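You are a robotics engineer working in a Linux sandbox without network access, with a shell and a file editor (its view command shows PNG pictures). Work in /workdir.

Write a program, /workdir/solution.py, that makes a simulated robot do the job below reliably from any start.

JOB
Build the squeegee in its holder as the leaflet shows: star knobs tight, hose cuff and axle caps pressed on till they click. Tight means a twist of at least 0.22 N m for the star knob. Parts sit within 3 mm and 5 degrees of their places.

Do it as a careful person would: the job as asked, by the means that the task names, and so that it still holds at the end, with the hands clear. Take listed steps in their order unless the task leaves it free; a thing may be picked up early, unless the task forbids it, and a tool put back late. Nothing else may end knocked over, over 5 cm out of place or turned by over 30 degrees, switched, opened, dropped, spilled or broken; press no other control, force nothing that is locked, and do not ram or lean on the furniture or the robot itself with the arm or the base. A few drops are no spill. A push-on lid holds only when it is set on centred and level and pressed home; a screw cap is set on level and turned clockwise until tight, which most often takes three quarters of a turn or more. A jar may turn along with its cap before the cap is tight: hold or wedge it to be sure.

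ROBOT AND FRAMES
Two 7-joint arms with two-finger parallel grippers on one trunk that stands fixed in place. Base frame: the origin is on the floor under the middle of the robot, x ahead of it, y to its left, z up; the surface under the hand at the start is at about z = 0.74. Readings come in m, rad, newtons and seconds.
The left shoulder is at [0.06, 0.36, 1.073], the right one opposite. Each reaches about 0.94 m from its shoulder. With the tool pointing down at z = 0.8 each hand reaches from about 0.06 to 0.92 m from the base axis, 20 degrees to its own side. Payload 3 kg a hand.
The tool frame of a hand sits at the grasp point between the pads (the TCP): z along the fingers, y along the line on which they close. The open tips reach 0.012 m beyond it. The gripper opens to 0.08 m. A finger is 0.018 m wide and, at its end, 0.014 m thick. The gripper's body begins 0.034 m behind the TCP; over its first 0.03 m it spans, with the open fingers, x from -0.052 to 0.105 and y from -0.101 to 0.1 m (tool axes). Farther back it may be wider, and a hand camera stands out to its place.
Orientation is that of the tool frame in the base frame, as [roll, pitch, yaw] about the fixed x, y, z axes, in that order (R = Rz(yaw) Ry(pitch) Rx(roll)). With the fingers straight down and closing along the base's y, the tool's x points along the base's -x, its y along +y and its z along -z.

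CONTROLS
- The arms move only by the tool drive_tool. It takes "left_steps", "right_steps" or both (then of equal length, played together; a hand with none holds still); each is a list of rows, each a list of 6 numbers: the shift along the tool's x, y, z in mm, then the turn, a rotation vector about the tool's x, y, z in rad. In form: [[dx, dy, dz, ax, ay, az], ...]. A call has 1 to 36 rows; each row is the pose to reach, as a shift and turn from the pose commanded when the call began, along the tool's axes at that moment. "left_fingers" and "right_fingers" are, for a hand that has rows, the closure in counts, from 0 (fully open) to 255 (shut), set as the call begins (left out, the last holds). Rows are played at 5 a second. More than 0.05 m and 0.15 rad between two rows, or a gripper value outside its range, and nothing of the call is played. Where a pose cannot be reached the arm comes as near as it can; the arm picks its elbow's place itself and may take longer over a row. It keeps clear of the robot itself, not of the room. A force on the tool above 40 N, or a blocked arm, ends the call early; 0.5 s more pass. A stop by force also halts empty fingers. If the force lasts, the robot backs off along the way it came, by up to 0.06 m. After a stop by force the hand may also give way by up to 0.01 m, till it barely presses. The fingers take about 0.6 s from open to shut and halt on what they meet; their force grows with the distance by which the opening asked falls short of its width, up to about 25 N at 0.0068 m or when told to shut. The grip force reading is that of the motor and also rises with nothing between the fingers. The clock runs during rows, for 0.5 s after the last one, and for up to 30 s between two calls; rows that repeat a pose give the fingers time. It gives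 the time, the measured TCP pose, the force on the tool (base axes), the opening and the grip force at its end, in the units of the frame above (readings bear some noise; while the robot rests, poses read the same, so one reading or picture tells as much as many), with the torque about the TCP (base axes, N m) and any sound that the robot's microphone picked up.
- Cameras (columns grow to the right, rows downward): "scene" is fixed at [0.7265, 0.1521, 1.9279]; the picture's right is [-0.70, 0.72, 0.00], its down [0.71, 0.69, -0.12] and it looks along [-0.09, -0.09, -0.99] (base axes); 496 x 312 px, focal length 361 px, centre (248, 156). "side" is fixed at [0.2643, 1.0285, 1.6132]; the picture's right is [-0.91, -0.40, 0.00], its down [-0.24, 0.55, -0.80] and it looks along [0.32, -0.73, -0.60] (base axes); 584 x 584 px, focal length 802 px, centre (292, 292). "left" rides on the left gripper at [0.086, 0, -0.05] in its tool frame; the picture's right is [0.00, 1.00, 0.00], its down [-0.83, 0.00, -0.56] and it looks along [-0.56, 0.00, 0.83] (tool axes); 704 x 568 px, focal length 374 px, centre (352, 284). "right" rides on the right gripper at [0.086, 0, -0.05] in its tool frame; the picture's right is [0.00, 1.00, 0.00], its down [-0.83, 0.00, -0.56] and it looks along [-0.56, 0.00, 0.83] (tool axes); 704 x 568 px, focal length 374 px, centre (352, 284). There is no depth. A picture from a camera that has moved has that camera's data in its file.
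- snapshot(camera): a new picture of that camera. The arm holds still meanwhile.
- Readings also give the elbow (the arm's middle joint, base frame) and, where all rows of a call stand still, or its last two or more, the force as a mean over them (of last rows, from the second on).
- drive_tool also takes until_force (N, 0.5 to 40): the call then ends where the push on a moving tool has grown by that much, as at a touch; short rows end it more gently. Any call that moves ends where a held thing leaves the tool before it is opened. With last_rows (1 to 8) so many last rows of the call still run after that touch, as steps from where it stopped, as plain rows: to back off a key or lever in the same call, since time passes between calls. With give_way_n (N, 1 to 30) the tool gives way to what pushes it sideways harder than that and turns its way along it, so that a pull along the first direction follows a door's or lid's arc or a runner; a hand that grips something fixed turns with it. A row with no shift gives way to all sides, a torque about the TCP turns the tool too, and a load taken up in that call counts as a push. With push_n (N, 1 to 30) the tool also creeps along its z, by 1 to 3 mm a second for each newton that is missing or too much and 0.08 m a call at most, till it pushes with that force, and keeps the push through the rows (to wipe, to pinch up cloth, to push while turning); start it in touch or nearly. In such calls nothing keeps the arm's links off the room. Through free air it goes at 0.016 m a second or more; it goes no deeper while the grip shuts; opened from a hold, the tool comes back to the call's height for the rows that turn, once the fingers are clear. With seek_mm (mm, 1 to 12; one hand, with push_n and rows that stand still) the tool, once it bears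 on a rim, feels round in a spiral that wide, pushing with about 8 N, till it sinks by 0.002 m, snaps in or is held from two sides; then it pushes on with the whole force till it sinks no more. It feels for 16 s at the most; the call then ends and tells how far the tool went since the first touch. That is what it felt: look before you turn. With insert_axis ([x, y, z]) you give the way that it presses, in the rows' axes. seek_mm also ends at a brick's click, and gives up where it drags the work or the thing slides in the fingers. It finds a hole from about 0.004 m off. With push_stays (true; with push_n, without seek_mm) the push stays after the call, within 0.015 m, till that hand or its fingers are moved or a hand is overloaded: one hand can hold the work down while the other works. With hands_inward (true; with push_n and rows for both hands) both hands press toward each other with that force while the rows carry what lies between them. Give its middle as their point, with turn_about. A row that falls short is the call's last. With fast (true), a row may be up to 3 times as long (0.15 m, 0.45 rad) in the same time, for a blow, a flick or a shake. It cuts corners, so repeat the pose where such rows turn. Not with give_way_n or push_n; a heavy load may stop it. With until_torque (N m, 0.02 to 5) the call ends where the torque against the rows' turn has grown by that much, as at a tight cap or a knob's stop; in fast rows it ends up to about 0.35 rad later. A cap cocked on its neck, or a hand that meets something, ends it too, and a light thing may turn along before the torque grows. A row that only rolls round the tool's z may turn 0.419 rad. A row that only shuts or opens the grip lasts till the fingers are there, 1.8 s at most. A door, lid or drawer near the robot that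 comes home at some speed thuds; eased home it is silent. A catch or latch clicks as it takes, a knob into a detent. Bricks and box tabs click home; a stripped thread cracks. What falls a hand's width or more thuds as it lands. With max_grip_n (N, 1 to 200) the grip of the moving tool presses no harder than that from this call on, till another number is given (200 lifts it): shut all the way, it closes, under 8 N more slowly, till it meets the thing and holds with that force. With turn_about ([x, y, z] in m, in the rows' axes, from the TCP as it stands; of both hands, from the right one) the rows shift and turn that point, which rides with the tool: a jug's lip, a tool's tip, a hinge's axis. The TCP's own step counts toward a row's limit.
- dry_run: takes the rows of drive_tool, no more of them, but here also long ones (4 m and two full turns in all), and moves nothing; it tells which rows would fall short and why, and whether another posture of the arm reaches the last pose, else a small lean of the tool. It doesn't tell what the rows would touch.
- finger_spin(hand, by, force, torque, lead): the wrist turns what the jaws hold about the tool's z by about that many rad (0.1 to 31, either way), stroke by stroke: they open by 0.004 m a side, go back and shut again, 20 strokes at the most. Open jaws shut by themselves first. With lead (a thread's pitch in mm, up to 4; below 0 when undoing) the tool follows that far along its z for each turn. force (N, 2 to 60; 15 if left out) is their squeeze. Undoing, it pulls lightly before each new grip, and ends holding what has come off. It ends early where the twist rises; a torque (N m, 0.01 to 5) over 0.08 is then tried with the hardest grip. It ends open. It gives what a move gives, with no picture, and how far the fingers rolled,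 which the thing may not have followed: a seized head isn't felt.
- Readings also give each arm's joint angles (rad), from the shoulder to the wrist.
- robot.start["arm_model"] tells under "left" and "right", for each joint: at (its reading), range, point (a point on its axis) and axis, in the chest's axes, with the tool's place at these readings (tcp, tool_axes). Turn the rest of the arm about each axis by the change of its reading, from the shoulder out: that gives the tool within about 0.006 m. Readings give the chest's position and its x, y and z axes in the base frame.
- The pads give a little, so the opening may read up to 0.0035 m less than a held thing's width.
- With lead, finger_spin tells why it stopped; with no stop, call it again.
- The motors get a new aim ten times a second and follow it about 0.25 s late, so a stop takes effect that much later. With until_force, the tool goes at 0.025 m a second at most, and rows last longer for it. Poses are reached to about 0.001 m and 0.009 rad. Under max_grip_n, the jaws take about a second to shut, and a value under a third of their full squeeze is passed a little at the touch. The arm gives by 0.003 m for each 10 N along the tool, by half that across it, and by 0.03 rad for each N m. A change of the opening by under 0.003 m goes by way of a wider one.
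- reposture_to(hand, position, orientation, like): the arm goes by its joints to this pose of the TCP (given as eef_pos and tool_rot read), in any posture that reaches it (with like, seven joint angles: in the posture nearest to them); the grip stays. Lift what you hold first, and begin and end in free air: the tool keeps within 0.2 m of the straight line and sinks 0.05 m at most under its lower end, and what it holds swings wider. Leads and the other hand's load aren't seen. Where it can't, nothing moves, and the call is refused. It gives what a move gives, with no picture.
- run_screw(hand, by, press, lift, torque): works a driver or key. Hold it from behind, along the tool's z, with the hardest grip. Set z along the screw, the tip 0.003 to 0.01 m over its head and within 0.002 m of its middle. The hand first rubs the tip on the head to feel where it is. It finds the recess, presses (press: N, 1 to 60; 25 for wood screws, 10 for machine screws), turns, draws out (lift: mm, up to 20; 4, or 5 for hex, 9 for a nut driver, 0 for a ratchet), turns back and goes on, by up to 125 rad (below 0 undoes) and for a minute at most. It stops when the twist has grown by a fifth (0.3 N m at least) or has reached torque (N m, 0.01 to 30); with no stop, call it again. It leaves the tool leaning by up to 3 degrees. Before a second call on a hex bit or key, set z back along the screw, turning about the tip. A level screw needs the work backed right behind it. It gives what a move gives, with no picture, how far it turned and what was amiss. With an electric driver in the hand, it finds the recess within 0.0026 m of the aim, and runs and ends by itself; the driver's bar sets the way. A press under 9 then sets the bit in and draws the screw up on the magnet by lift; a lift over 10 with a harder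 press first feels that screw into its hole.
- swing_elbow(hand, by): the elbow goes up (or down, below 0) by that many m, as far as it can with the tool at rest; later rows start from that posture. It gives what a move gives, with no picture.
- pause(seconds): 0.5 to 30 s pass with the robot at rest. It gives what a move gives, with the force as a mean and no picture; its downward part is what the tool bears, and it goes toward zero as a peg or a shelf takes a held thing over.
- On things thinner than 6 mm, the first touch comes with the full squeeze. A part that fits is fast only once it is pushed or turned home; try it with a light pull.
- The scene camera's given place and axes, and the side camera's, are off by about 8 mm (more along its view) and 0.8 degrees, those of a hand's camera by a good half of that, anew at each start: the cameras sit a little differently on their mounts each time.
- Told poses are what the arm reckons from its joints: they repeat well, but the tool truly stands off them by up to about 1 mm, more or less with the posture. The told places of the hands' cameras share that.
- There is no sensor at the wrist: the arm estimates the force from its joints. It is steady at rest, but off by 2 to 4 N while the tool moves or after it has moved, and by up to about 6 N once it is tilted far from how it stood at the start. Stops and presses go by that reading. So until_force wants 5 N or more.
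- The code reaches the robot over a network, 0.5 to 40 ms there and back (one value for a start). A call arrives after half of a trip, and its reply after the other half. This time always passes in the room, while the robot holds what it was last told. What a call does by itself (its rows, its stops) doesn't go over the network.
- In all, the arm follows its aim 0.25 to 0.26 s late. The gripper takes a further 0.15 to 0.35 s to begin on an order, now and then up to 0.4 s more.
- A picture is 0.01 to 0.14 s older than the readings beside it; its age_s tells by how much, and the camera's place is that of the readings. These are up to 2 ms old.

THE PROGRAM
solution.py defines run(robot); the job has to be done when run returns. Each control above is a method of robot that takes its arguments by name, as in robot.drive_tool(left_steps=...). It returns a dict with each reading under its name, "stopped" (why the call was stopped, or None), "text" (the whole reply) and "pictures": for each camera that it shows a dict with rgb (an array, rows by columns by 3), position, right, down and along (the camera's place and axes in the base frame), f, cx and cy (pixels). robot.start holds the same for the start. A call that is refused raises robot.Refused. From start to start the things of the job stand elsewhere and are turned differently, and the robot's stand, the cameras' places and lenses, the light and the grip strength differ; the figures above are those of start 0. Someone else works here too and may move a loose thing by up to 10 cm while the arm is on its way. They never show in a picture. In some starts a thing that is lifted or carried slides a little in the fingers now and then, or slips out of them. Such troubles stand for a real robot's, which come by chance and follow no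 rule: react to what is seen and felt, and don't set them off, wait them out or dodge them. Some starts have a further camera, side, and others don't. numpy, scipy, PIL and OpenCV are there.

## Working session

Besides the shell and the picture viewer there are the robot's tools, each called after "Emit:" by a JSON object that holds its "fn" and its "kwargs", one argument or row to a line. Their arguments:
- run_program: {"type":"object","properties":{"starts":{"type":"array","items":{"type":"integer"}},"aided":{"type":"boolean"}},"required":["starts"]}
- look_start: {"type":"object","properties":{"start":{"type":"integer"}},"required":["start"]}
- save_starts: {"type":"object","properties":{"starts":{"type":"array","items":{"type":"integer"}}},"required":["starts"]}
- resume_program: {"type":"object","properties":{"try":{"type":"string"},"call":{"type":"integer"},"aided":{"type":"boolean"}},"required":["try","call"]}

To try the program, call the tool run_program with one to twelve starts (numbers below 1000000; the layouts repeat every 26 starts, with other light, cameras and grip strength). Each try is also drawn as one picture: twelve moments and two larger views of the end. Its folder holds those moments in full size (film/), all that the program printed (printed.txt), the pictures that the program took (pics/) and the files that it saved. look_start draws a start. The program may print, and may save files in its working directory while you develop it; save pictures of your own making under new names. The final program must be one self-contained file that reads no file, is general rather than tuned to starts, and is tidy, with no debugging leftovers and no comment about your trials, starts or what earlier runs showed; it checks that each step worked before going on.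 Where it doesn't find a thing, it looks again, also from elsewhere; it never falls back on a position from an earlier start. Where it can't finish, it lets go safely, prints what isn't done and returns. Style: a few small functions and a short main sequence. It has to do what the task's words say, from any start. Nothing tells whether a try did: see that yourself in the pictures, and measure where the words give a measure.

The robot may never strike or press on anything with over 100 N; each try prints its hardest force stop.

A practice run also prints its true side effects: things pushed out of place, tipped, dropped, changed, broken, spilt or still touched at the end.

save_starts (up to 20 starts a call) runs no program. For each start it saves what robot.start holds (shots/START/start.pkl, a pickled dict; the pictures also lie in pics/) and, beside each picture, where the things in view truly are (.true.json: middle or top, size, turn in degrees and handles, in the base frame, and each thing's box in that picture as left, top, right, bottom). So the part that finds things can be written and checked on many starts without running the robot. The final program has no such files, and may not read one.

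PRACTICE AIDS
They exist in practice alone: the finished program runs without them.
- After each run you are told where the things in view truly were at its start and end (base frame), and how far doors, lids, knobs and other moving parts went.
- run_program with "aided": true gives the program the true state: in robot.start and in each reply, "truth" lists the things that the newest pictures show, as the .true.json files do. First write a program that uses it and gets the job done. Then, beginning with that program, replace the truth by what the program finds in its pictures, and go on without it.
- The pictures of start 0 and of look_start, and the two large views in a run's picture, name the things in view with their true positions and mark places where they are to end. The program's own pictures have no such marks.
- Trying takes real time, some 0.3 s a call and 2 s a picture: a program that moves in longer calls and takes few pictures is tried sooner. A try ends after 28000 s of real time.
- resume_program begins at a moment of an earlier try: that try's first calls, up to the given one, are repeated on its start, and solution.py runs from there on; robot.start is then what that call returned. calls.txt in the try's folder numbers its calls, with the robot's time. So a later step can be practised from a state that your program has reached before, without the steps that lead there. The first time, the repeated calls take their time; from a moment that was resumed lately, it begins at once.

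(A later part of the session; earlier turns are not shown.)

```bash
cd /workdir; cat src/30_vision.py src/40_survey.py
```

```text
# ---------------------------------------------------------------- seeing

BENCH = np.array([135.0, 163.0, 188.0], np.float32)
# Edges of a finger pad's outline: both ends (mm from the pad's face) and the normal in the picture.
PAD_EDGES = [((7.3, 1, 9.8), (7.3, 7, 9.8), (0, -1)),
             ((-8.75, 1, -6.3), (-8.75, 7, -6.3), (0, 1)),
             ((-8.75, 0, -5.5), (-8.75, 0, 0), (-0.94, 0.33)),
             ((-8.6, 0, 8.2), (-6, 0, 11.2), (-1, 0))]


def sample(image, pixels):
    pixels = pixels.astype(np.float32)
    return cv2.remap(image, pixels[..., 0], pixels[..., 1], cv2.INTER_LINEAR,
                     borderMode=cv2.BORDER_REPLICATE)


def hues(rgb):
    light = np.log(rgb + 4)
    return light[..., [0, 2]] - light[..., 1:2]


def bench_gain(picture):
    """Gains of R, G and B that give the bench its usual colour in this camera."""
    view = View(picture)
    patch, seen = view.from_above(cv2.blur(view.rgb, (5, 5)), TABLE, (0.76, picture["position"][1]), (0.16, 0.3), 0.008)
    hue = hues(patch[seen]) @ [1, 1j]
    commonest = max(hue[::5], key=lambda value: np.sum(abs(hue - value) < 0.03))
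    return BENCH / np.percentile(patch[seen][abs(hue - commonest) < 0.04], 65, axis=0)


def finger_pieces(width):
    """Convex pieces of both fingers in the tool frame."""
    tip = [(x, y, z) for x in (-0.0095, 0.0095) for y in (0, 0.0135) for z in (-0.006, 0.012)]
    shank = [(x, y, z) for x in (-0.0105, 0.0105)
             for y, z in ((0.008, -0.006), (0.0135, -0.006), (0.027, -0.022), (0.01, -0.036), (0.027, -0.036))]
    return [(np.array(piece) + [0, width / 2, 0]) * [1, side, 1] for piece in (tip, shank) for side in (-1, 1)]


class View:
    """A picture with its camera; that of a hand is white balanced and knows what is hidden."""

    def __init__(self, picture, hand=None):
        self.rgb = picture["rgb"].astype(np.float32)
        self.told = shift(*picture["position"])
        axes = np.array([picture["right"], picture["down"], picture["along"]]).T
        self.told[:3, :3] = Rotation.from_matrix(axes).as_matrix()
        self.focal, self.centre = picture["f"], np.array([picture["cx"], picture["cy"]]) - 0.5
        self.mount = hand.mount if hand else np.zeros(6)
        self.floor = TABLE      # the height at which loose parts are looked for
        self.open = np.pad(np.ones(np.subtract(self.rgb.shape[:2], 6), np.uint8), 3)
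        if hand:
            self.tcp = hand.pose
            self.rgb *= hand.gain
            self.expose()
            self.hide(finger_pieces(hand.width), self.tcp, 3 if hand.mount.any() else 25)

    def expose(self):
        coarse = cv2.blur(self.rgb, (5, 5))[::5, ::5]
        bench = coarse[np.linalg.norm(hues(coarse) - hues(BENCH), axis=-1) < 0.05]
        if len(bench) > 300:
            self.rgb *= BENCH[1] / np.percentile(bench[:, 1], 65)

    @property
    def camera(self):
        return self.told @ twist(self.mount)

    def project(self, points, camera=None):
        local = apply(inv(self.camera if camera is None else camera), points)
        return local[..., :2] / np.maximum(local[..., 2:], 0.01) * self.focal + self.centre

    def ground(self, pixel, z):
        """The point at height z that is seen at this pixel."""
        camera = self.camera
        ray = camera[:3, :3] @ np.r_[(np.asarray(pixel) - self.centre) / self.focal, 1]
        return camera[:3, 3] + ray * (z - camera[2, 3]) / min(ray[2], -1e-6)

    def shows(self, pixels):
        return sample(self.open, pixels[None])[0] > 0

    def hulls(self, pieces, pose):
        """The outline in the picture of each piece, as its corners and their pixels."""
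        pixels = np.split(self.project(apply(pose, np.vstack(pieces))), np.cumsum([len(p) for p in pieces]))
        for corners, spots in zip(pieces, pixels):
            order = cv2.convexHull(spots.astype(np.float32), returnPoints=False)[:, 0]
            yield corners[order], spots[order]

    def paint(self, pieces, pose):
        mask = np.zeros_like(self.open)
        for _, spots in self.hulls(pieces, pose):
            cv2.fillConvexPoly(mask, np.round(spots * 16).astype(np.int32), 1, shift=4)
        return mask

    def hide(self, pieces, pose, margin=4):
        self.open[cv2.dilate(self.paint(pieces, pose), np.ones((2 * margin + 1,) * 2)) > 0] = 0

    def channel(self, weights):
        return cv2.GaussianBlur(self.rgb @ np.float32(weights), (0, 0), 0.8)

    def coloured(self, kind):
        """Mask of the pixels that have the colour of this kind of part."""
        rgb = cv2.GaussianBlur(self.rgb, (0, 0), 0.8)
        light, hue, wanted = rgb.mean(axis=-1), hues(rgb) @ [1, 1j], complex(*kind.hue)
        if abs(wanted) < 0.2:
            near = abs(hue - wanted) < kind.hue_spread
        else:
            near = (abs(hue) > 0.55 * abs(wanted)) & (abs(np.angle(hue / wanted)) < kind.hue_spread)
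        return (near & (light > kind.brightness[0]) & (light < kind.brightness[1])).astype(np.uint8) & self.open

    def from_above(self, image, z, middle, half, step):
        """The image laid on the plane at height z (rows along x), and where it is seen."""
        x, y = (m + np.arange(-round(h / step), round(h / step) + 1) * step for m, h in zip(middle, half))
        pixels = self.project(np.stack(np.broadcast_arrays(x[:, None], y[None], z), axis=-1))
        return sample(image, pixels), sample(self.open, pixels) > 0


def find_edges(image, pixels, normals, reach):
    """The steepest fall of the image along each normal: its offset in pixels and its steepness."""
    offsets = np.arange(-reach - 1, reach + 1.1, 0.5)
    lines = pixels[:, None] + offsets[:, None] * normals[:, None]
    along = (normals[:, ::-1] * [1, -1])[:, None]
    profile = sum(sample(image, lines + k * along) for k in (-1, 0, 1)) / 3
    fall, offsets = profile[:, :-2] - profile[:, 2:], offsets[1:-1]
    best = np.argmax((fall * np.exp(-0.5 * (offsets / reach) ** 2))[:, 1:-1], axis=1) + 1
    before, peak, after = (fall[np.arange(len(best)), best + k] for k in (-1, 0, 1))
    nudge = (before - after) / np.minimum(before - 2 * peak + after, -1e-6) / 4
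    return offsets[best] + np.clip(nudge, -0.5, 0.5), np.where(peak >= np.maximum(before, after), peak, 0)


def image_normals(view, pose, points, outward):
    """Normals in the picture of level edges with these outward directions."""
    pixels = view.project(apply(pose, points))
    along = view.project(apply(pose, points + 1e-4 * np.cross(outward, [0, 0, 1]))) - pixels
    out = view.project(apply(pose, points + 1e-4 * outward)) - pixels
    normals = along[:, ::-1] * [1, -1] / np.linalg.norm(along, axis=1, keepdims=True)
    return normals * np.sign(np.sum(normals * out, axis=1, keepdims=True))


def outline(view, kind, pose):
    """Points on the visible outline of a part, with their outward normals in the picture."""
    corners, spots = zip(*view.hulls(kind.pieces, pose))
    start, end = np.vstack(corners), np.vstack([np.roll(c, -1, axis=0) for c in corners])
    sides = np.vstack([np.roll(s, -1, axis=0) - s for s in spots])
    lengths = np.linalg.norm(sides, axis=1) + 1e-9
    counts = np.clip(np.ceil(lengths / 5), 1, 12).astype(int)
    index = np.repeat(np.arange(len(counts)), counts)
    share = (np.arange(len(index)) - (np.cumsum(counts) - counts)[index] + 0.5) / counts[index]
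    points = start[index] + share[:, None] * (end - start)[index]
    normals = (sides[:, ::-1] * [1, -1] / lengths[:, None])[index]
    pixels = view.project(apply(pose, points))
    outer = sample(view.paint(kind.pieces, pose) * 255, (pixels + 1.6 * normals)[None])[0] < 100
    points, normals = points[outer], normals[outer]
    for x, y, z, radius in kind.rims:
        rim = ring(radius, z) + [x, y, 0]
        points = np.vstack([points, rim])
        normals = np.vstack([normals, image_normals(view, pose, rim, -ring(1, 0))])
    return points, normals


def slot_edges(view, pose):
    """Points on the edges of the body's slots and pin holes, with normals toward the dark side."""
    points, outward = [], []
    y, across = np.linspace(-0.168, 0.168, 70), np.linspace(-0.0018, 0.0018, 6)
    for slot in SLOTS:
        for side in (-1, 1):
            points += [np.c_[sag(y) + slot + side * SLOT_HALF_WIDTH, y, 0 * y],
                       np.c_[sag(SLOT_END) + slot + across, side * SLOT_END + 0 * across, 0 * across]]
            outward += [-side * np.c_[1 + 0 * y, -y / ARC, 0 * y], np.tile([0, -side, 0], (len(across), 1))]
    points = np.vstack(points + [apply(on_arc(y), ring(PIN_RADIUS, 0, 20)) for y in PINS])
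    outward = np.vstack(outward + [-ring(1, 0, 20) for _ in PINS])
    behind = sample(view.paint(POST_PIECES, pose) * 255, view.project(apply(pose, points))[None])[0] > 0
    return points[~behind], image_normals(view, pose, points[~behind], outward[~behind])


def match_edges(view, image, kind, pose, reach):
    """Model points, their normals, the pixels where edges were found, and which count."""
    points, normals = slot_edges(view, pose) if kind is BODY else outline(view, kind, pose)
    pixels = view.project(apply(pose, points))
    shown = view.shows(pixels)
    if shown.sum() < 12:
        raise Setback("a part is out of sight")
    points, normals, pixels = points[shown], normals[shown], pixels[shown]
    offsets, steepness = find_edges(image, pixels, normals, reach)
    return points, normals, pixels + offsets[:, None] * normals, steepness > max(4, 0.15 * np.percentile(steepness, 80))


def fit(view, kind, pose, spread, frame=None, reaches=(8, 4, 2)):
    """Fits a pose to the edges in a view; spread says how free it is along the frame's axes.

    Returns the pose and the share of the outline that lies on an edge of the picture.
    """
    image = view.channel(kind.contrast)
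    frame = pose if frame is None else frame
    spread, local, step = np.array(spread), inv(frame) @ pose, np.zeros(6)
    for reach in reaches:
        points, normals, found, clear = match_edges(view, image, kind, pose, reach)

        def misses(trial):
            spots = view.project(apply(frame @ twist(trial * spread) @ local, points))
            return np.sum((spots - found) * normals, axis=1)

        slopes = np.array([misses(step + d) - misses(step - d) for d in 1e-3 * np.eye(6)]).T / 2e-3
        for _ in range(4):
            miss = misses(step)
            weighted = slopes.T * clear / (1 + (miss / (0.25 * reach + 0.2)) ** 2)
            step = step - np.linalg.solve(weighted @ slopes + np.eye(6), weighted @ miss + step)
        pose = frame @ twist(step * spread) @ local
    return pose, np.mean(clear & (abs(misses(step)) < 1.3))


def match_arc(view, image, z, bands):
    """The pose on the plane at z where the image is high along bands of (x, half width, half length, value)."""
    step, middle, half = 0.002, np.array([0.74, 0.0]), np.array([0.34, 0.65])
    plan, seen = view.from_above(image, z, middle, half, step)
    plan[~seen] = np.median(plan[seen])
    grid = np.stack(np.meshgrid(np.arange(-70, 71), np.arange(-125, 126), [0], indexing="ij"), axis=-1)[:, :, 0] * step
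    best = (-np.inf, None)
    for yaw in np.arange(-0.4, 0.41, 0.02):
        x, y, _ = apply(turn(z=-yaw), grid).transpose(2, 0, 1)
        pattern = np.zeros(x.shape, np.float32)
        for offset, half_width, half_length, value in bands:
            pattern[(abs(x - sag(y) - offset) < half_width) & (abs(y) < half_length)] = value
        pattern[pattern < 0] *= pattern[pattern > 0].sum() / -pattern[pattern < 0].sum()
        scores = cv2.filter2D(plan, -1, pattern / pattern[pattern > 0].sum(), borderType=cv2.BORDER_REPLICATE)
        cell = np.unravel_index(np.argmax(scores), scores.shape)
        if scores[cell] > best[0]:
            best = (scores[cell], shift(*(middle - half + np.array(cell) * step), z) @ turn(z=yaw))
    return best[1]


LEVEL = (0.02, 0.02, 0.0003, 0, 0, 0.2)     # spread of a part that stands on the bench


def find_body(view, z=TABLE + PLATE, tilt=0.01):
    bands = [(0, 0.042, 0.24, -1), (0, 0.03, 0.222, 1), *((slot, 0.003, SLOT_END, -4) for slot in SLOTS)]
    guess = match_arc(view, view.channel(WHITE), z, bands)
    guesses = [slid(guess, by) for by in np.arange(-0.03, 0.031, 0.005)]
    fits = [fit(view, BODY, pose, (0.02, 0.02, 0.01, tilt, tilt, 0.1), reaches=(6, 4, 3, 2)) for pose in guesses]
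    return max(fits, key=lambda result: result[1])


def pad_edges(views, width):
    """Points on the outline of both finger pads (tool frame), their normals, and where they are seen."""
    image = -np.mean([view.channel((1 / 3,) * 3) for view in views], axis=0)
    shifts = np.stack(np.meshgrid(np.arange(-45, 46), np.arange(-45, 46)), axis=-1).reshape(-1, 1, 2)
    results = []
    for side in (-1, 1):
        points = np.vstack([np.linspace(a, b, 8) for a, b, _ in PAD_EDGES]) / 1000
        points = (points + [0, width / 2, 0]) * [1, side, 1]
        normals = np.repeat([normal for _, _, normal in PAD_EDGES], 8, axis=0) * [side, 1]
        trials = views[0].project(apply(views[0].tcp, points)) + shifts
        falls = sample(image, trials - 1.5 * normals) - sample(image, trials + 1.5 * normals)
        pixels = trials[np.argmax(np.minimum(falls, 30).sum(axis=1))]
        offsets, steepness = find_edges(image, pixels, normals, 2)
        results.append((points, normals, pixels + offsets[:, None] * normals, steepness > 4))
    return [np.concatenate(pair) for pair in zip(*results)]


def calibrate(hand, views):
    """Finds the camera's true mount and the body's pose from the slots and the finger pads."""
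    fits = [find_body(view) for view in views]
    sightings = [(view, match_edges(view, view.channel(BODY.contrast), BODY, pose, 2))
                 for view, (pose, support) in zip(views, fits) if support > 0.4]
    if len(sightings) < 3:
        raise Setback("the body was not seen clearly")
    pads = pad_edges(views, hand.width)
    rough = max(fits, key=lambda result: result[1])[0]
    rough = shift(*rough[:2, 3], TABLE + PLATE) @ turn(z=heading(rough))
    spread = np.r_[[0.005] * 3, [0.008] * 3, 0.02, 0.02, 0.001, 1e-5, 1e-5, 0.05,
                   ([0.0004] * 3 + [0.001] * 3) * len(sightings)]

    def gaps(view, mount, pose, edges):
        points, normals, found, clear = edges
        spots = view.project(apply(pose, points), view.told @ twist(mount))
        return np.sum((spots - found) * normals, axis=1)[clear]

    def misses(trial):
        mount, offset, *errors = (trial * spread).reshape(-1, 6)
        slots = [0.4 * gaps(view, mount, rough @ twist(offset) @ twist(error), edges)
                 for (view, edges), error in zip(sightings, errors)]
        return np.concatenate([trial, gaps(views[0], mount, views[0].tcp, pads), *slots])

    solution = least_squares(misses, np.zeros(len(spread)), loss="soft_l1").x * spread
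    hand.mount, hand.body = solution[:6], rough @ twist(solution[6:12])


def match_ends(view, kind, pose):
    """Slides a long part along its arc to where it best covers its colour."""
    votes = 2.0 * view.coloured(kind) - view.open
    return max((slid(pose, by) for by in sorted(np.arange(-0.04, 0.041, 0.002), key=abs)),
               key=lambda trial: np.sum(votes * view.paint(kind.pieces, trial)))


def measure(view, kind, guess, spread=LEVEL, alone=True):
    """Fits a part near the guess, and scores it from 0 to 1 by its edges and by its colour, which it may have alone."""
    colour, best = view.coloured(kind), Part(kind, guess)
    frame = shift(*best.middle[:3, 3]) if kind in ROUND else guess
    for angle in (0, 0.42, -0.42) if kind is KNOB else (0,):
        try:
            pose, support = fit(view, kind, guess @ turn(z=angle), spread, frame)
        except Setback:
            continue
        shape = view.paint(kind.pieces, pose)
        near, far = (cv2.dilate(shape, np.ones((size, size))) for size in (7, 17))
        fill, spill = (np.sum(colour & area) / max(np.sum(view.open & area), 30) for area in (shape, far - near))
        score = support * min(fill / kind.fill, 1) * max(1 - 2 * spill * alone, 0)
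        if score > best.score:
            best = Part(kind, pose, score)
    return best


def is_inverted(view, part):
    """Whether the end that a standing part turns up shows the hole of its foot."""
    light, kind = view.channel((1 / 3,) * 3), part.kind
    mouth = view.project(apply(part.pose, ring(kind.mouth, kind.height * (part.tilt < 1))))
    whole = light[view.paint(kind.pieces, part.pose) > 0]
    return view.shows(mouth).all() and np.median(sample(light, mouth[None])) < 0.58 * np.percentile(whole, 80)


def is_reversed(view, cuff):
    """Whether a lying cuff has the grooves of its foot at the end that was taken for its top."""
    heights = np.arange(0.004, 0.0151, 0.001)
    lines = [[apply(cuff.pose, (0, y, z)) + [0, 0, CUFF.radius] for y in (-0.003, 0, 0.003) for z in end]
             for end in (heights, CUFF.height - heights)]
    light = sample(view.channel((1 / 3,) * 3), view.project(lines)).reshape(2, 3, -1).mean(axis=1)
    foot, top = np.median(abs(np.diff(light, 2)), axis=1)
    return top > foot


def remeasure(view, part):
    """Measures a part that rests on the bench, upright or not."""
    if 0.5 < part.tilt < 3:
        part = measure(view, part.kind, part.pose, (*LEVEL[:3], 0.08, 0.08, 0.2))
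        wrong_way = part.kind is CUFF and is_reversed(view, part)
    else:
        part = measure(view, part.kind, part.pose)
        wrong_way = part.score and part.kind.mouth is not None and is_inverted(view, part) != part.fallen
    return replace(part, score=part.score / 3) if wrong_way else part


def toppled(view, part):
    """The part in the pose of a fallen one, if that fits better. Only a whole, steep view can tell."""
    kind, found = part.kind, [part]
    ray = view.camera[:3, 3] - part.middle[:3, 3]
    if np.linalg.norm(ray[:2]) > 0.6 * ray[2] or not view.shows(view.project(apply(part.middle, ring(kind.radius, 0)))).all():
        return part
    votes = 2.0 * view.coloured(kind) - view.open
    for tilt in kind.tilts:
        rest = kind.resting(tilt)
        place = view.ground(view.project(part.middle[:3, 3]), view.floor + Part(kind, rest).middle[2, 3])
        guesses = [shift(*place[:2], view.floor) @ turn(z=yaw) @ rest
                   for yaw in np.arange(12 if tilt < 3 else 1) * np.pi / 6]
        guesses.sort(key=lambda guess: -np.sum(votes * view.paint(kind.pieces, guess)))
        found += [remeasure(view, Part(kind, guess)) for guess in guesses[:4]]
    return max(found, key=lambda found: found.score * (found is part or found.score > 0.5))


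def spot(view, kind):
    """What may be parts of this kind that stand on the floor of this view."""
    colour = view.coloured(kind).astype(np.float32)
    if kind not in ROUND:
        width = kind.grip_width / 2
        guess = match_arc(view, colour, TABLE + 0.9 * kind.height, [(0, width + 0.01, 0.19, -1), (0, width, 0.17, 1)])
        guesses = [match_ends(view, kind, measure(view, kind, at_height(guess, TABLE)).pose)]
    else:
        step, middle, half = 0.002, np.array([0.77, 0.0]), np.array([0.26, 0.76])
        plan, _ = view.from_above(colour, view.floor + 0.7 * kind.height, middle, half, step)
        size = round(kind.radius / step / 0.9) | 1
        scores = cv2.GaussianBlur(plan, (0, 0), 0.7 * size) - cv2.GaussianBlur(plan, (0, 0), 1.6 * size)
        peaks = np.argwhere((scores > 0.07) & (scores == cv2.dilate(scores, np.ones((2 * size + 1,) * 2))))
        guesses = [shift(*(middle - half + peak * step), view.floor) for peak in peaks]
    return [remeasure(view, Part(kind, guess)) for guess in guesses]


# ---------------------------------------------------------------- finding things

class Job:
    """The two hands, the parts that lie loose on the bench and those that are built in."""

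    def __init__(self, robot):
        readings = dict(robot.start)
        self.hands = [Hand(robot, name, readings) for name in ("left", "right")]
        self.loose = []
        self.body = np.eye(4)   # the body's pose, from its place in the holder
        self.built = []         # poses from that place too
        self.leaflet = []       # convex pieces
        self.missed = None      # where the part now in work was last seen
        self.tried = []         # the poses in which it could not be gripped

    def use(self, hand):
        """Takes the other hand out of the way, and untwists this one."""
        for other in self.hands:
            if other is not hand or hand.twisted:
                other.park()
        return hand

    def beside_body(self):
        """The hand on whose side the body stands."""
        return self.use(self.hands[0 if self.hands[0].body[1, 3] > -0.02 else 1])

    def structure(self, hand):
        """The pieces and poses of the holder, the body and all that is built in."""
        return [(HOLDER, hand.body), (BODY.pieces, hand.body @ self.body),
                *((part.kind.pieces, hand.body @ part.pose) for part in self.built)]

    def look_at_bench(self, hand, floor=TABLE):
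        """A view for loose parts on the bench or on the cover, with the rest left out."""
        view = hand.look()
        view.floor = floor
        if floor > TABLE:
            view.open &= view.paint(swept(0.19, [(45, 18), (45, 60)]), hand.body)
        for pieces, pose in self.structure(hand):
            above = [piece for piece in pieces if apply(pose, piece)[:, 2].max() > floor + 0.003]
            if above:
                view.hide(above, pose)
        return view

    def notice(self, view, kinds):
        """Brings the list of loose parts up to date with a view."""
        found = [part for kind in kinds for part in spot(view, kind)]
        found += [remeasure(view, part) for part in self.loose if part.kind in kinds]
        plain, seen = [part for part in found if part.score > 0.45], []
        found += [toppled(view, part) for part in found
                  if part.kind.tilts and part.score > 0.02 and not any(same(part, other) for other in plain)]
        for part in sorted(found, key=lambda part: -part.score):
            if part.score > 0.35 and not any(same(part, other) for other in seen):
                seen.append(part)
        for part in seen:
            rivals = [other for other in self.loose if same(part, other)]
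            if all(other.score < part.score + 0.2 * (other.kind is part.kind) for other in rivals):
                self.loose = [other for other in self.loose if other not in rivals] + [part]


def same(part, other):
    if part.kind in ROUND and other.kind in ROUND:
        return distance(part.middle, other.middle) < 0.7 * (part.kind.radius + other.kind.radius)
    return part.kind is other.kind


def overlook(hand, spot, span):
    """The tool pose from which the camera looks down at a spot from this far away."""
    pose = tool((0, 0, 0), hand.side * (max(hand.side * hand.bearing(spot) - 0.15, 0) - np.pi), 0.4)
    sight = apply(pose, [0.086, 0, -0.05]) + span * apply(pose, [-0.38, 0, 0.925])
    return within_reach(hand, shift(*(np.asarray(spot) - sight)) @ pose)


def within_reach(hand, pose):
    for _ in range(60):
        if not hand.reaches(pose):
            pose = shift(*0.01 * (hand.shoulder - pose[:3, 3]) * [1, 1, 0]) @ pose
    return pose


def learn_body(hand):
    """Looks at the body from several sides to calibrate the hand's camera."""
    side = hand.side
    hand.travel(overlook(hand, (0.8, side * 0.08, TABLE + PLATE), 0.3), width=0.08)
    views = [hand.look()]
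    body, _ = find_body(views[0])
    for y, yaw, lean, height in ((0.05, 0, -0.3, 0.12), (0.12, np.pi / 2, 0, 0.1), (0.12, np.pi, 0.45, 0.085)):
        hand.go(within_reach(hand, tool(apply(body, [-0.02, side * y, height]), -side * yaw, lean)), settle=3)
        views.append(hand.look())
    calibrate(hand, views)


def leaflet_pieces(view, body):
    """Steps that rise from the foot of the leaflet, if it is seen behind the body."""
    step, middle, half = 0.005, body[:2, 3] + [0.22, 0], np.array([0.16, 0.4])
    plan, seen = view.from_above(cv2.blur(view.rgb, (3, 3)), TABLE, middle, half, step)
    other = np.uint8(seen & (np.linalg.norm(hues(plan) - hues(BENCH), axis=-1) > 0.13))
    patches = cv2.findContours(other, cv2.RETR_EXTERNAL, cv2.CHAIN_APPROX_SIMPLE)[0]
    feet = [middle - half + patch[:, 0, ::-1] * step for patch in patches if np.ptp(patch[:, 0, 0]) * step > 0.12]
    return [np.c_[foot + [back - step, 0], np.full(len(foot), TABLE + 0.02 + 2.7 * back)]
            for foot in feet for back in np.arange(0, 0.08, 0.008)]


def scan(job, hand, x, y, span, floor=TABLE):
    """Looks down at a place and notes the small parts there."""
    job.use(hand).travel(overlook(hand, (x, y, floor), span), width=0.08)
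    view = job.look_at_bench(hand, floor)
    job.notice(view, ROUND)
    return view


def survey(job):
    for hand in job.hands[::-1]:
        learn_body(job.use(hand))
        for x, y, span in ((0.02, 0.13, 0.36), (0, 0.45, 0.36), (-0.13, 0.33, 0.33)):
            job.leaflet += leaflet_pieces(scan(job, hand, *apply(hand.body, (x, hand.side * y, 0))[:2], span), hand.body)
    find_round(job, ROUND)
    find_arc(job, job.beside_body(), PLAIN)


def find_round(job, kinds):
    """The loose parts of these kinds; looks all over the bench and the cover while some are missing."""
    def known():
        return [part for part in job.loose if part.kind in kinds]

    wanted = sum(kind in kinds for _, kind, _ in STEPS[len(job.built):])
    places = [(x, y, 0.28, TABLE) for x in (-0.11, 0.07) for y in (0.3, 0.06, 0.52)]
    places += [(0.01, y, 0.2, COVER_TOP) for y in (0.04, 0.12) if len(job.built) >= len(ARCS)]
    for (x, y, span, floor), side in product(places, (1, -1)):
        if len(known()) < wanted:
            place = apply(job.hands[0].body, (x, side * y, 0))
            scan(job, job.hands[int(place[1] < 0)], *place[:2], span, floor)
    if not known():
        raise Setback(f"no {kinds[0].name} was found")
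    return known()


def find_arc(job, hand, kind):
    """Looks for a strip or the cover, from more than one place if need be."""
    for x, y, span in ((-0.125, 0.0, 0.34), (-0.07, 0.12, 0.4), (-0.15, -0.1, 0.4)):
        place = apply(hand.body, (x, hand.side * y, -PLATE))
        hand.travel(overlook(hand, place, span), width=0.08)
        job.loose = [part for part in job.loose if part.kind in ROUND]
        job.notice(job.look_at_bench(hand), ARCS[ARCS.index(kind):] + ROUND)
        for part in job.loose:
            if part.kind is kind:
                return part
    raise Setback(f"the {kind.name} was not found")
```

```bash
cd /workdir; cat src/45_plan.py src/48_check.py src/50_arcs.py
```

```text
# ---------------------------------------------------------------- choosing a grip

# Ways to get round a part: play of the fingers, length of a level slide in, cost.
WAYS_IN = [(0.016, 0, 0), (0.008, 0, 0.3), (0.005, 0, 0.9), (0.014, 0.04, 1.0), (0.008, 0.04, 1.3), (0.005, 0.04, 1.9)]
DROPS = {KNOB: [0], SEAL: [0.037], CUFF: [0], CAP: [0]}     # how high over its seat a part may be let go


class Relief:
    """The height of a set of convex pieces over the whole bench, on a grid of 1 mm."""

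    CORNER, SIZE = np.array([0.35, -0.85]), np.array([800, 1700])

    def __init__(self, pieces):
        self.tops = {0: np.full(self.SIZE, TABLE, np.float32)}
        for corners in sorted(pieces, key=lambda corners: corners[:, 2].max()):
            cv2.fillConvexPoly(self.tops[0], cv2.convexHull(np.column_stack(self.cells(corners)[::-1])),
                               corners[:, 2].max())

    def cells(self, points):
        return tuple(np.clip((points[:, :2] - self.CORNER) * 1000 + 0.5, 0, self.SIZE - 1).astype(np.int32).T)

    def rise(self, points, margin):
        """How far the points have to rise to be over all that is within the margin, in mm."""
        if margin not in self.tops:
            shape = cv2.MORPH_ELLIPSE if margin < 7 else cv2.MORPH_RECT
            self.tops[margin] = cv2.dilate(self.tops[0], cv2.getStructuringElement(shape, (2 * margin + 1,) * 2))
        return np.max(self.tops[margin][self.cells(points)] - points[:, 2], initial=-1)

    def crowding(self, points):
        """What it costs to bring the points down this near to things."""
        costs = ((5, 0), (3, 0.3), (2, 0.8), (1, 1.6))
        return next((cost for margin, cost in costs if self.rise(points, margin) < -0.001), np.inf)

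    def by_room(self, moves, points):
        """The moves that give the points ample room on the bench, and then the others by their room."""
        room = cv2.distanceTransform(np.uint8(self.tops[0] < TABLE + 0.001), cv2.DIST_L2, 5)
        return sorted(moves, key=lambda move: -min(room[self.cells(apply(move, points))].min(), 55))


def obstacles(job, hand, but=None, below=np.inf):
    """The relief of all that stands on the bench; what begins above a height is left out."""
    placed = job.structure(hand) + [(part.kind.pieces, part.pose) for part in job.loose if part is not but]
    pieces = [apply(pose, piece) for pieces, pose in placed for piece in pieces]
    return Relief([piece for piece in pieces if piece[:, 2].min() < below] + job.leaflet)


@cache
def hand_points(opening):
    """Points on the lower part of a hand, in the tool frame."""
    a = opening * 500
    slabs = [(-9, 9, a, a + 13.5, z) for z in (12, 8, 4, 0, -3, -6)]
    slabs += [(-10, 10, a + 8, a + min(8.5 - 0.84 * z, 27), z) for z in (-10, -14, -18, -22, -26, -30)]
    slabs += [(-x, x, 0, 101, z) for x, z in ((16, -34), (17.5, -39), (19, -44), (20.5, -50), (21, -58), (22, -68))]
    slabs += [(-23, 23, 0, 40, -58), (-28, 28, 0, 40, -68), (-52, -30, 0, 16, -44), (30, 72, 0, 8, -60), (72, 105, 0, 20, -47)]
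    return np.array([(x, side * y, z) for x0, x1, y0, y1, z in slabs for side in (-1, 1)
                     for x in np.linspace(x0, x1, 6) for y in np.linspace(y0, y1, int((y1 - y0) / 4) + 2)]) / 1000


@cache
def yaws(count):
    return np.array([turn(z=yaw) for yaw in (np.arange(count) / count - 0.25) * 2 * np.pi])


def hold_at(lean, point, height):
    """A hold is the tool's pose in a part's frame; this one has a point of the tool on the part's axis."""
    return tool((0, 0, height), 0, lean) @ shift(*-np.array(point))


def firm_holds(kind):
    """Holds with the middle of the pads, each with its cost."""
    return [(hold_at(lean, (0, y, 0.003), kind.grip_height + 0.009 * (np.cos(lean) + np.sin(lean))), lean)
            for lean in np.arange(0.1, 0.91, 0.1) for y in {kind.wall, -kind.wall}]


def tip_holds(kind):
    """Holds on a part's very top with the tips of the pads. They do to get it out of a tight place."""
    holds = [(hold_at(lean, (x, y, 0.011), kind.grip_top - 0.0035), 2.2 + 60 * abs(x))
             for x in (0, -0.004, -0.0075) for lean in np.arange(0.12, 0.93, 0.04) for y in {kind.wall, -kind.wall}]
    return [(hold, cost) for hold, cost in holds if apply(hold, (-0.009, 0, 0.012))[2] > 0.0018]


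def fallen_holds(kind):
    """Holds on the widest band of a part, from all sides but those where it would meet the palm."""
    heights = np.unique(np.clip(kind.widest.mean() + np.array([-0.003, 0, 0.003]), *kind.widest))
    holds = [(hold_at(lean, (0, 0, depth), height), 100 * depth)
             for depth, height, lean in product((0.003, 0.007, 0.0095), heights, np.arange(-3.1, 3.2, 0.1))]
    return [(hold, cost) for hold, cost in holds if apply(inv(hold), np.vstack(kind.pieces))[:, 2].min() > -0.03]


def backed(pose, by):
    """A leaning tool pose, drawn back level."""
    return shift(*-by * pose[:2, 2] / np.linalg.norm(pose[:2, 2])) @ pose


@dataclass
class Stance:
    """A way to have the fingers round a part."""
    cost: float = np.inf
    pose: np.ndarray = None
    opening: float = 0.0
    slide: float = 0.0      # the level way in, to a part under the body's edge
    drop: float = 0.0
    stroke: float = 0.0     # how far a knob is turned with one grip


@dataclass
class Plan:
    cost: float = np.inf
    hand: Hand = None
    hold: np.ndarray = None
    pick: Stance = None
    put: Stance = None


class Planner:
    """Chooses how one hand picks a loose part up and sets it down, on the body or on the bench."""

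    def __init__(self, job, hand, part, seat):
        self.hand, self.part, self.seat, self.tried = hand, part, seat, job.tried
        self.relief, self.floor = obstacles(job, hand, part), obstacles(job, hand, part, below=TABLE + 0.02)
        self.places = free_places(job, part, self.relief) if seat is None else [hand.body @ seat]
        self.spare = 0.0025 if seat is None else 0.006
        self.width = 2 * part.kind.radius if part.fallen else part.kind.grip_width
        self.crown = ring(part.kind.radius - 0.003, part.corners[:, 2].max()) + np.r_[part.middle[:2, 3], 0]

    def holds(self):
        return firm_holds(self.part.kind) + (tip_holds(self.part.kind) if self.seat is None else [])

    def round_about(self, place, hold, count):
        """The hold at so many turns round a part, the cheapest with the camera on the far side."""
        poses = [pose for pose in place @ yaws(count) @ hold if abs(pose[2, 1]) < 0.07 and pose[2, 2] < -0.55]
        costs = [0.3 * (1 - np.cos(heading(pose) - self.hand.bearing(place[:3, 3]))) for pose in poses]
        return sorted(zip(poses, costs), key=lambda way: way[1])

    def way_in(self, pose, opening, slide):
        """What it costs to bring the hand to a pose, to shut it, and to take the part out the same way."""
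        points = np.vstack([apply(pose, hand_points(opening)), apply(pose, hand_points(self.width)), self.crown])
        back = (backed(pose, slide) - pose)[:3, 3]
        cost = self.relief.crowding(points + back)
        if slide and cost < np.inf:
            points = np.vstack([points + share * back for share in np.arange(0, 1, 0.15)])
            low = points[:, 2] < TABLE + PLATE - PLATE_THICKNESS - 0.002
            cost = max(cost, self.floor.crowding(points[low]), self.relief.crowding(points[~low]))
        return cost

    def grips(self, hold):
        return self.round_about(self.part.pose, hold, 10 if self.part.kind is KNOB and self.seat is not None else 48)

    def pick(self, hold, budget):
        best, ways = Stance(budget), WAYS_IN[:3] if self.part.kind.wall else WAYS_IN
        for (play, slide, extra), (pose, cost) in product(ways, self.grips(hold)):
            opening = self.width + play + 0.006 * self.part.fallen
            cost += extra + sum(abs(pose - other).max() < 0.15 for other in self.tried)
            if cost < best.cost and self.hand.reaches(pose, at_height(pose, TRAVEL), spare=self.spare):
                cost += self.way_in(pose, opening, slide)
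                if cost < best.cost:
                    best = Stance(cost, pose, opening, slide)
        return best

    def put(self, hold, budget):
        kind, best, seated = self.part.kind, Stance(budget), self.seat is not None
        drops = DROPS.get(kind, [0, 0.004, 0.008, 0.012]) if seated else [0]
        strokes = [LOBE, LOBE / 2] if seated and kind is KNOB else [0]
        for place, drop, stroke in product(self.places, drops, strokes):
            for pose, cost in self.round_about(raised(place, drop), hold, 96 if stroke else 24):
                cost += 60 * (drop - drops[0]) + (stroke < strokes[0])
                if cost > best.cost - 0.01:
                    break
                poses = [place @ turn(z=-angle) @ inv(place) @ pose for angle in np.arange(0, stroke + 0.1, LOBE / 4)]
                if self.hand.reaches(*poses, at_height(pose, TRAVEL)):
                    points = hand_points(kind.grip_width + 0.006)
                    cost += self.relief.crowding(np.vstack([apply(pose, points) for pose in poses]))
                    if cost < best.cost:
                        best = Stance(cost, poses[0], drop=drop, stroke=stroke)
        return best


class Righter(Planner):
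    """Plans to set a fallen part down as nearly upright as one grip allows."""

    def holds(self):
        return fallen_holds(self.part.kind) if self.seat is None else []

    def grips(self, hold):
        """The fingers may also come askew, and turn the part into line as they shut."""
        middle = shift(*self.part.middle[:3, 3])
        return [(pose, cost + 5 * abs(skew)) for skew in ((0,) if self.part.tilt > 3 else (0, 0.45, -0.45))
                for pose, cost in self.round_about(middle @ turn(z=skew) @ inv(middle) @ self.part.pose, hold, 48)]

    def put(self, hold, budget):
        best, points = Stance(budget), hand_points(round(self.width + 0.008, 3))
        corners = apply(inv(hold), np.vstack(self.part.kind.pieces))
        for lean in np.arange(-0.5, 0.91, 0.1):
            leaning = tool((0, 0, 0), 0, lean)
            foot = apply(leaning, corners)[:, 2].min()
            drop = max(foot - apply(leaning, points)[:, 2].min() + 0.003, 0)
            least = 5 * Part(self.part.kind, leaning @ inv(hold)).tilt + 100 * drop
            for place, yaw in product(self.places, (np.pi, 0)) if least < best.cost else ():
                pose = raised(place, drop - foot) @ turn(z=self.hand.bearing(place[:3, 3]) + yaw) @ leaning
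                if self.hand.reaches(pose, at_height(pose, TRAVEL)):
                    cost = least + self.relief.crowding(apply(pose, np.vstack([points, corners + [0, 0, -0.003]])))
                    if cost < best.cost:
                        best = Stance(cost, pose)
        return best


def plan_carry(job, hands, part, seat=None):
    """The cheapest way to carry a part to a seat or, with none given, to a free place on the bench."""
    best = Plan()
    for hand in hands:
        if np.linalg.norm(part.pose[:2, 3] - hand.shoulder[:2]) > 0.92:
            continue
        planner = (Righter if part.fallen else Planner)(job, hand, part, seat)
        for hold, cost in planner.holds():
            if cost < best.cost and (pick := planner.pick(hold, best.cost - cost)).pose is not None:
                put = planner.put(hold, best.cost - cost - pick.cost)
                if put.pose is not None:
                    best = Plan(cost + pick.cost + put.cost, hand, hold, pick, put)
    return best


def plan_rake(job, hand, part):
    """The first and last pose in which shut fingers draw a part toward the robot."""
    before, after, points = obstacles(job, hand), obstacles(job, hand, part), hand_points(0.0)
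    ways = [(np.inf, None)]
    for lean, aside, length in product((-0.1, -0.2, -0.3, -0.4), (0, 0.004, -0.004, 0.007, -0.007), (0.06, 0.04)):
        behind = shift(*part.middle[:2, 3] + [part.kind.radius + 0.008, aside], part.floor)
        poses = [shift(-x) @ behind @ hold_at(lean, (0.009, 0, 0.012), 0.0025) for x in np.linspace(0, length, 7)]
        if hand.reaches(poses[0], at_height(poses[0], TRAVEL)):
            cost = max(before.crowding(apply(poses[0], points)), *(after.crowding(apply(pose, points)) for pose in poses))
            ways.append((cost + 50 * abs(aside) - 10 * length, poses[::6]))
    cost, poses = min(ways, key=lambda way: way[0])
    if cost == np.inf:
        raise Setback(f"the hands can't get at a {part.kind.name}")
    return poses


def free_places(job, part, relief):
    """The emptiest places where both hands reach or, while the long parts lie there, to the side."""
    x, y = job.hands[0].body[:2, 3]
    if len(job.built) < len(ARCS):
        ys = y + np.sign(part.pose[1, 3] - y) * np.arange(0.33, 0.52, 0.03)
        places = [shift(x - back, y, TABLE) for back in (0.12, 0.09, 0.15, 0.06, 0.18) for y in ys]
    else:
        places = [shift(x - back, y, TABLE) for back in (0.15, 0.13, 0.17) for y in (0, 0.03, -0.03, 0.06, -0.06, 0.1, -0.1)]
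    return relief.by_room(places, np.zeros((1, 3)))[:4]


# ---------------------------------------------------------------- checking

def in_fingers(hand, view, kind, held, spread, most=0.045):
    """Measures how a part sits in the fingers; one that has slid or turned too far is not used as it is."""
    expected = hand.pose @ held
    pose, support = fit(view, HUB if kind is WHEEL else kind, expected, spread, hand.pose, (8, 4, 2) if kind in ROUND else (24, 16, 8, 4, 2))
    view.hide(kind.pieces, pose)
    sunk = abs(pose[2, 3] - expected[2, 3]) if kind in ROUND else 0
    if kind in ROUND:       # its height is known better than the picture tells
        seen, due = (apply(p, [0, 0, kind.height / 2]) for p in (pose, expected))
        pose = shift(*(view.ground(view.project(seen), due[2]) - seen)) @ pose
    slip = untwist(inv(hand.pose) @ pose @ inv(held))
    if support < 0.35 or sunk > 0.0055 or np.linalg.norm(slip[:3]) > 0.0035 or np.linalg.norm(slip[3:]) > most:
        raise Setback(f"the {kind.name} has slid in the fingers")
    return inv(hand.pose) @ pose


def on_body(view, hand, kind, seat, spread):
    """Measures a part at its seat, leaving out the post that stands up through it."""
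    for y, radius, top in POSTS:
        rim = seat[2, 3] + kind.height
        if kind in ROUND and kind not in (KNOB, CAP) and abs(y - seat[1, 3]) < 0.01 and rim < top:
            view.hide([np.vstack([ring(radius, rim), ring(radius, top + 0.008 * (y == 0))])], hand.body @ on_arc(y), 2)
    return measure(view, SHOWING.get(kind, kind), hand.body @ seat, spread, alone=False)


def is_seated(hand, kind, seat):
    spread = (0.001, 0.001, 0.005, 0.02, 0.02, 0.2) if kind in ROUND else (0.001, 0.002, 0.02, 0.1, 0.02, 0.004)
    part = on_body(hand.look(), hand, kind, seat, spread)
    off = untwist(inv(hand.body @ seat) @ part.pose)
    slack = 0.006 if kind is GRID else 0.0035
    return part.score > 0.25 and off[2] < slack and abs(off[3]) < (0.08 if kind in ROUND else 0.03)


def leave_seated(hand, kind, seat, play):
    """Lets go and looks; a part that is not home is taken up again."""
    pose, source = hand.aim, hand.source
    hand.let_go(play)
    if not is_seated(hand, kind, seat):
        hand.feel(pose)
        hand.take(kind)
        hand.source = source
        raise Setback(f"the {kind.name} did not go home")


# ---------------------------------------------------------------- carrying and setting down

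def carry(job, hand, kind, held, *goals):
    """Carries a part by way of the goals, no higher than the things on the way ask for."""
    relief = obstacles(job, hand)
    points = np.vstack([hand_points(round(hand.width, 3)), apply(held, np.vstack(kind.pieces))])
    poses = [hand.aim, *hand.path([at_height(goal, hand.aim[2, 3]) for goal in goals], 0.022)]
    needs = [relief.rise(apply(pose, points), 25) + 0.009 for pose in poses[1:]]
    rises = np.maximum.accumulate(np.maximum(needs + [goals[-1][2, 3] - hand.aim[2, 3]], 0.032))
    hand.go(*map(raised, poses, rises), goals[-1], pace=0.03)


def lower(hand, kind, goal, slack):
    """Lowers the held part to within the slack of its goal, feeling for the hole where it bears."""
    def there():
        return hand.pose[2, 3] < goal[2, 3] + slack or hand.clicked

    for _ in range(3):
        hand.feel(at_height(hand.aim, goal[2, 3]), pace=0.002)
        if there() or not hand.seek():
            break
    if not there():
        raise Setback(f"the {kind.name} did not go on")


# ---------------------------------------------------------------- the strips and the cover

OVER_NECK = NECK_TOP + 0.012


def arc_grip(hand, y, z, depth, lean=0.0, roll=0.0):
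    """The tool's pose in an arc's frame, closing across it with the camera toward its end."""
    y *= hand.side
    return (on_arc(y, z) @ turn(z=-np.arcsin(y / ARC)) @ turn(y=-roll)
            @ tool((0, 0, 0), -hand.side * np.pi / 2, lean) @ shift(z=-depth))


def pick_arc(job, hand, part, grip, opening, squeeze=None):
    """Looks at a long part from close by and grips it. Returns how it is held."""
    hand.travel(within_reach(hand, part.pose @ arc_grip(hand, 0.098, part.kind.height + 0.07, 0)), width=0.08)
    view = job.look_at_bench(hand)
    job.loose.remove(part)
    part = measure(view, part.kind, match_ends(view, part.kind, measure(view, part.kind, part.pose).pose))
    if part.score < 0.35:
        raise Setback(f"the {part.kind.name} is not where it was")
    hand.go(raised(part.pose @ grip, 0.07), raised(part.pose @ grip, 0.025), width=opening)
    if hand.feel(part.pose @ grip):
        raise Setback(f"the fingers struck the {part.kind.name}")
    hand.take(part.kind, squeeze)
    return inv(hand.pose) @ part.pose


def drag_strip(job, hand, strip, wanted):
    """Drags a strip to where the wanted grip is free and in reach, by whatever spot the fingers fit round."""
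    relief = obstacles(job, hand, strip)
    grips = [arc_grip(hand, y, 0.0445, 0.008) for y in sorted(np.linspace(-0.174, 0.174, 31), key=abs)]
    grip = min(grips, key=lambda grip: relief.crowding(apply(strip.pose @ grip, hand_points(0.018))))
    back = np.clip(hand.body[0, 3] - 0.232 - strip.pose[0, 3], -0.04, 0)
    moves = [shift(x, y) for x in np.arange(back, 0.061, 0.01) for y in (0, 0.03, -0.03)]
    moves = [move for move in moves if hand.reaches(move @ strip.pose @ wanted)] or moves
    move = relief.by_room(moves, apply(strip.pose, np.vstack(STRIP)))[0]
    pick_arc(job, hand, strip, grip, 0.018)
    hand.go(move @ raised(hand.aim, 0.001), pace=0.01)
    hand.let_go()


def enter_slot(job, hand, kind, seat, held, short):
    """Lowers the held strip into its slot, one end first, till it is this short of its seat."""
    nose_down = turn(x=-0.03 * hand.side)
    for aside in (0, -0.0015, 0.0015):
        over = raised(hand.body @ seat @ nose_down @ inv(held), 0.068)
        hand.travel(over, height=over[2, 3] + 0.04 * (seat[0, 3] > 0), pace=0.025)
        view = hand.look()
        held = in_fingers(hand, view, kind, held, (0.005, 0.0004, 0.003, 0.04, 0.05, 0.008), most=0.2)
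        for part in job.built:
            view.hide(SHOWING[part.kind].pieces, hand.body @ part.pose)
        body, support = fit(view, BODY, hand.body, (0.001, 0.001, 0.0003, 0, 0, 0.004), reaches=(4, 2))
        place = (body if support > 0.35 else hand.body) @ seat @ shift(aside)
        hand.trim(raised(place @ nose_down @ inv(held), 0.048))
        goal = place @ inv(held)
        hand.feel(raised(hand.aim, -0.018), raised(goal, 0.02), raised(goal, short), pace=0.003)
        if hand.pose[2, 3] < goal[2, 3] + 0.028:
            return
    raise Setback(f"the {kind.name} did not enter its slot")


def fit_strip(job, kind, seat):
    """Sets a strip into its slot. A far slot needs a slanting grip."""
    hand = job.beside_body()
    grip, opening, short, squeeze = arc_grip(hand, 0.098, 0.0445, 0.008), 0.022, 0.001, None
    if not hand.reaches(hand.body @ seat @ grip):
        grip, opening, short, squeeze = arc_grip(hand, 0.098, 0.0445, 0.0092, roll=0.7), 0.028, 0.016, 12
    strip = find_arc(job, hand, kind)
    crowded = obstacles(job, hand, strip).crowding(apply(strip.pose @ grip, hand_points(opening))) == np.inf
    if crowded or not hand.reaches(strip.pose @ grip):
        drag_strip(job, hand, strip, grip)
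        strip = find_arc(job, hand, kind)
    enter_slot(job, hand, kind, seat, pick_arc(job, hand, strip, grip, opening, squeeze), short)
    leave_seated(hand, kind, seat, 0.008)


def draw_cover(hand, cover):
    """Draws the cover clear of the body with one finger in its middle hole."""
    pose = tool(cover.pose[:3, 3] + [0, 0, 0.0045], 0, -0.2, hand.side * 0.12) @ shift(0, hand.side * 0.0468, -0.012)
    hand.travel(raised(pose, 0.02), width=0.08)
    if not hand.feel(pose):
        hand.feel(shift(hand.body[0, 3] - 0.155 - cover.pose[0, 3]) @ pose, force=20, pace=0.005)
    hand.go(raised(hand.aim, 0.03), settle=0)


def fit_cover(job, kind, seat):
    """Lowers the cover over the neck. Over a far body it is held tilted and slides the last bit."""
    hand = job.beside_body()
    cover = find_arc(job, hand, kind)
    if cover.pose[0, 3] > hand.body[0, 3] - 0.138:
        draw_cover(hand, cover)
        cover = find_arc(job, hand, kind)
    if cover.pose[0, 3] > hand.body[0, 3] - 0.138:
        raise Setback("the cover lies too near the body")
    grips = [arc_grip(hand, 0, 0.0015 + 0.009 * (np.cos(lean) - np.sin(lean)), 0.003, lean)
             for lean in (0, -0.12, -0.24, -0.35)]
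    ways = [(raised(hand.body @ seat, 0 if tilt < 0.07 else 0.025) @ turn(y=-tilt), grip)
            for tilt in np.arange(0, 0.6, 0.02) for grip in grips]
    goal, grip = next((way for way in ways if hand.reaches(way[0] @ way[1])), ways[-1])
    held = pick_arc(job, hand, cover, grip, 0.075)
    carry(job, hand, kind, held, at_height(goal, TABLE + PLATE + OVER_NECK) @ inv(held))
    held = in_fingers(hand, hand.look(), kind, held, (0.0005, 0.0004, 0.001, 0.03, 0.1, 0.008))
    hand.trim(at_height(goal, TABLE + PLATE + NECK_TOP + 0.006) @ inv(held))
    lower(hand, kind, goal @ inv(held), 0.004)
    leave_seated(hand, kind, seat, 0.015)
```

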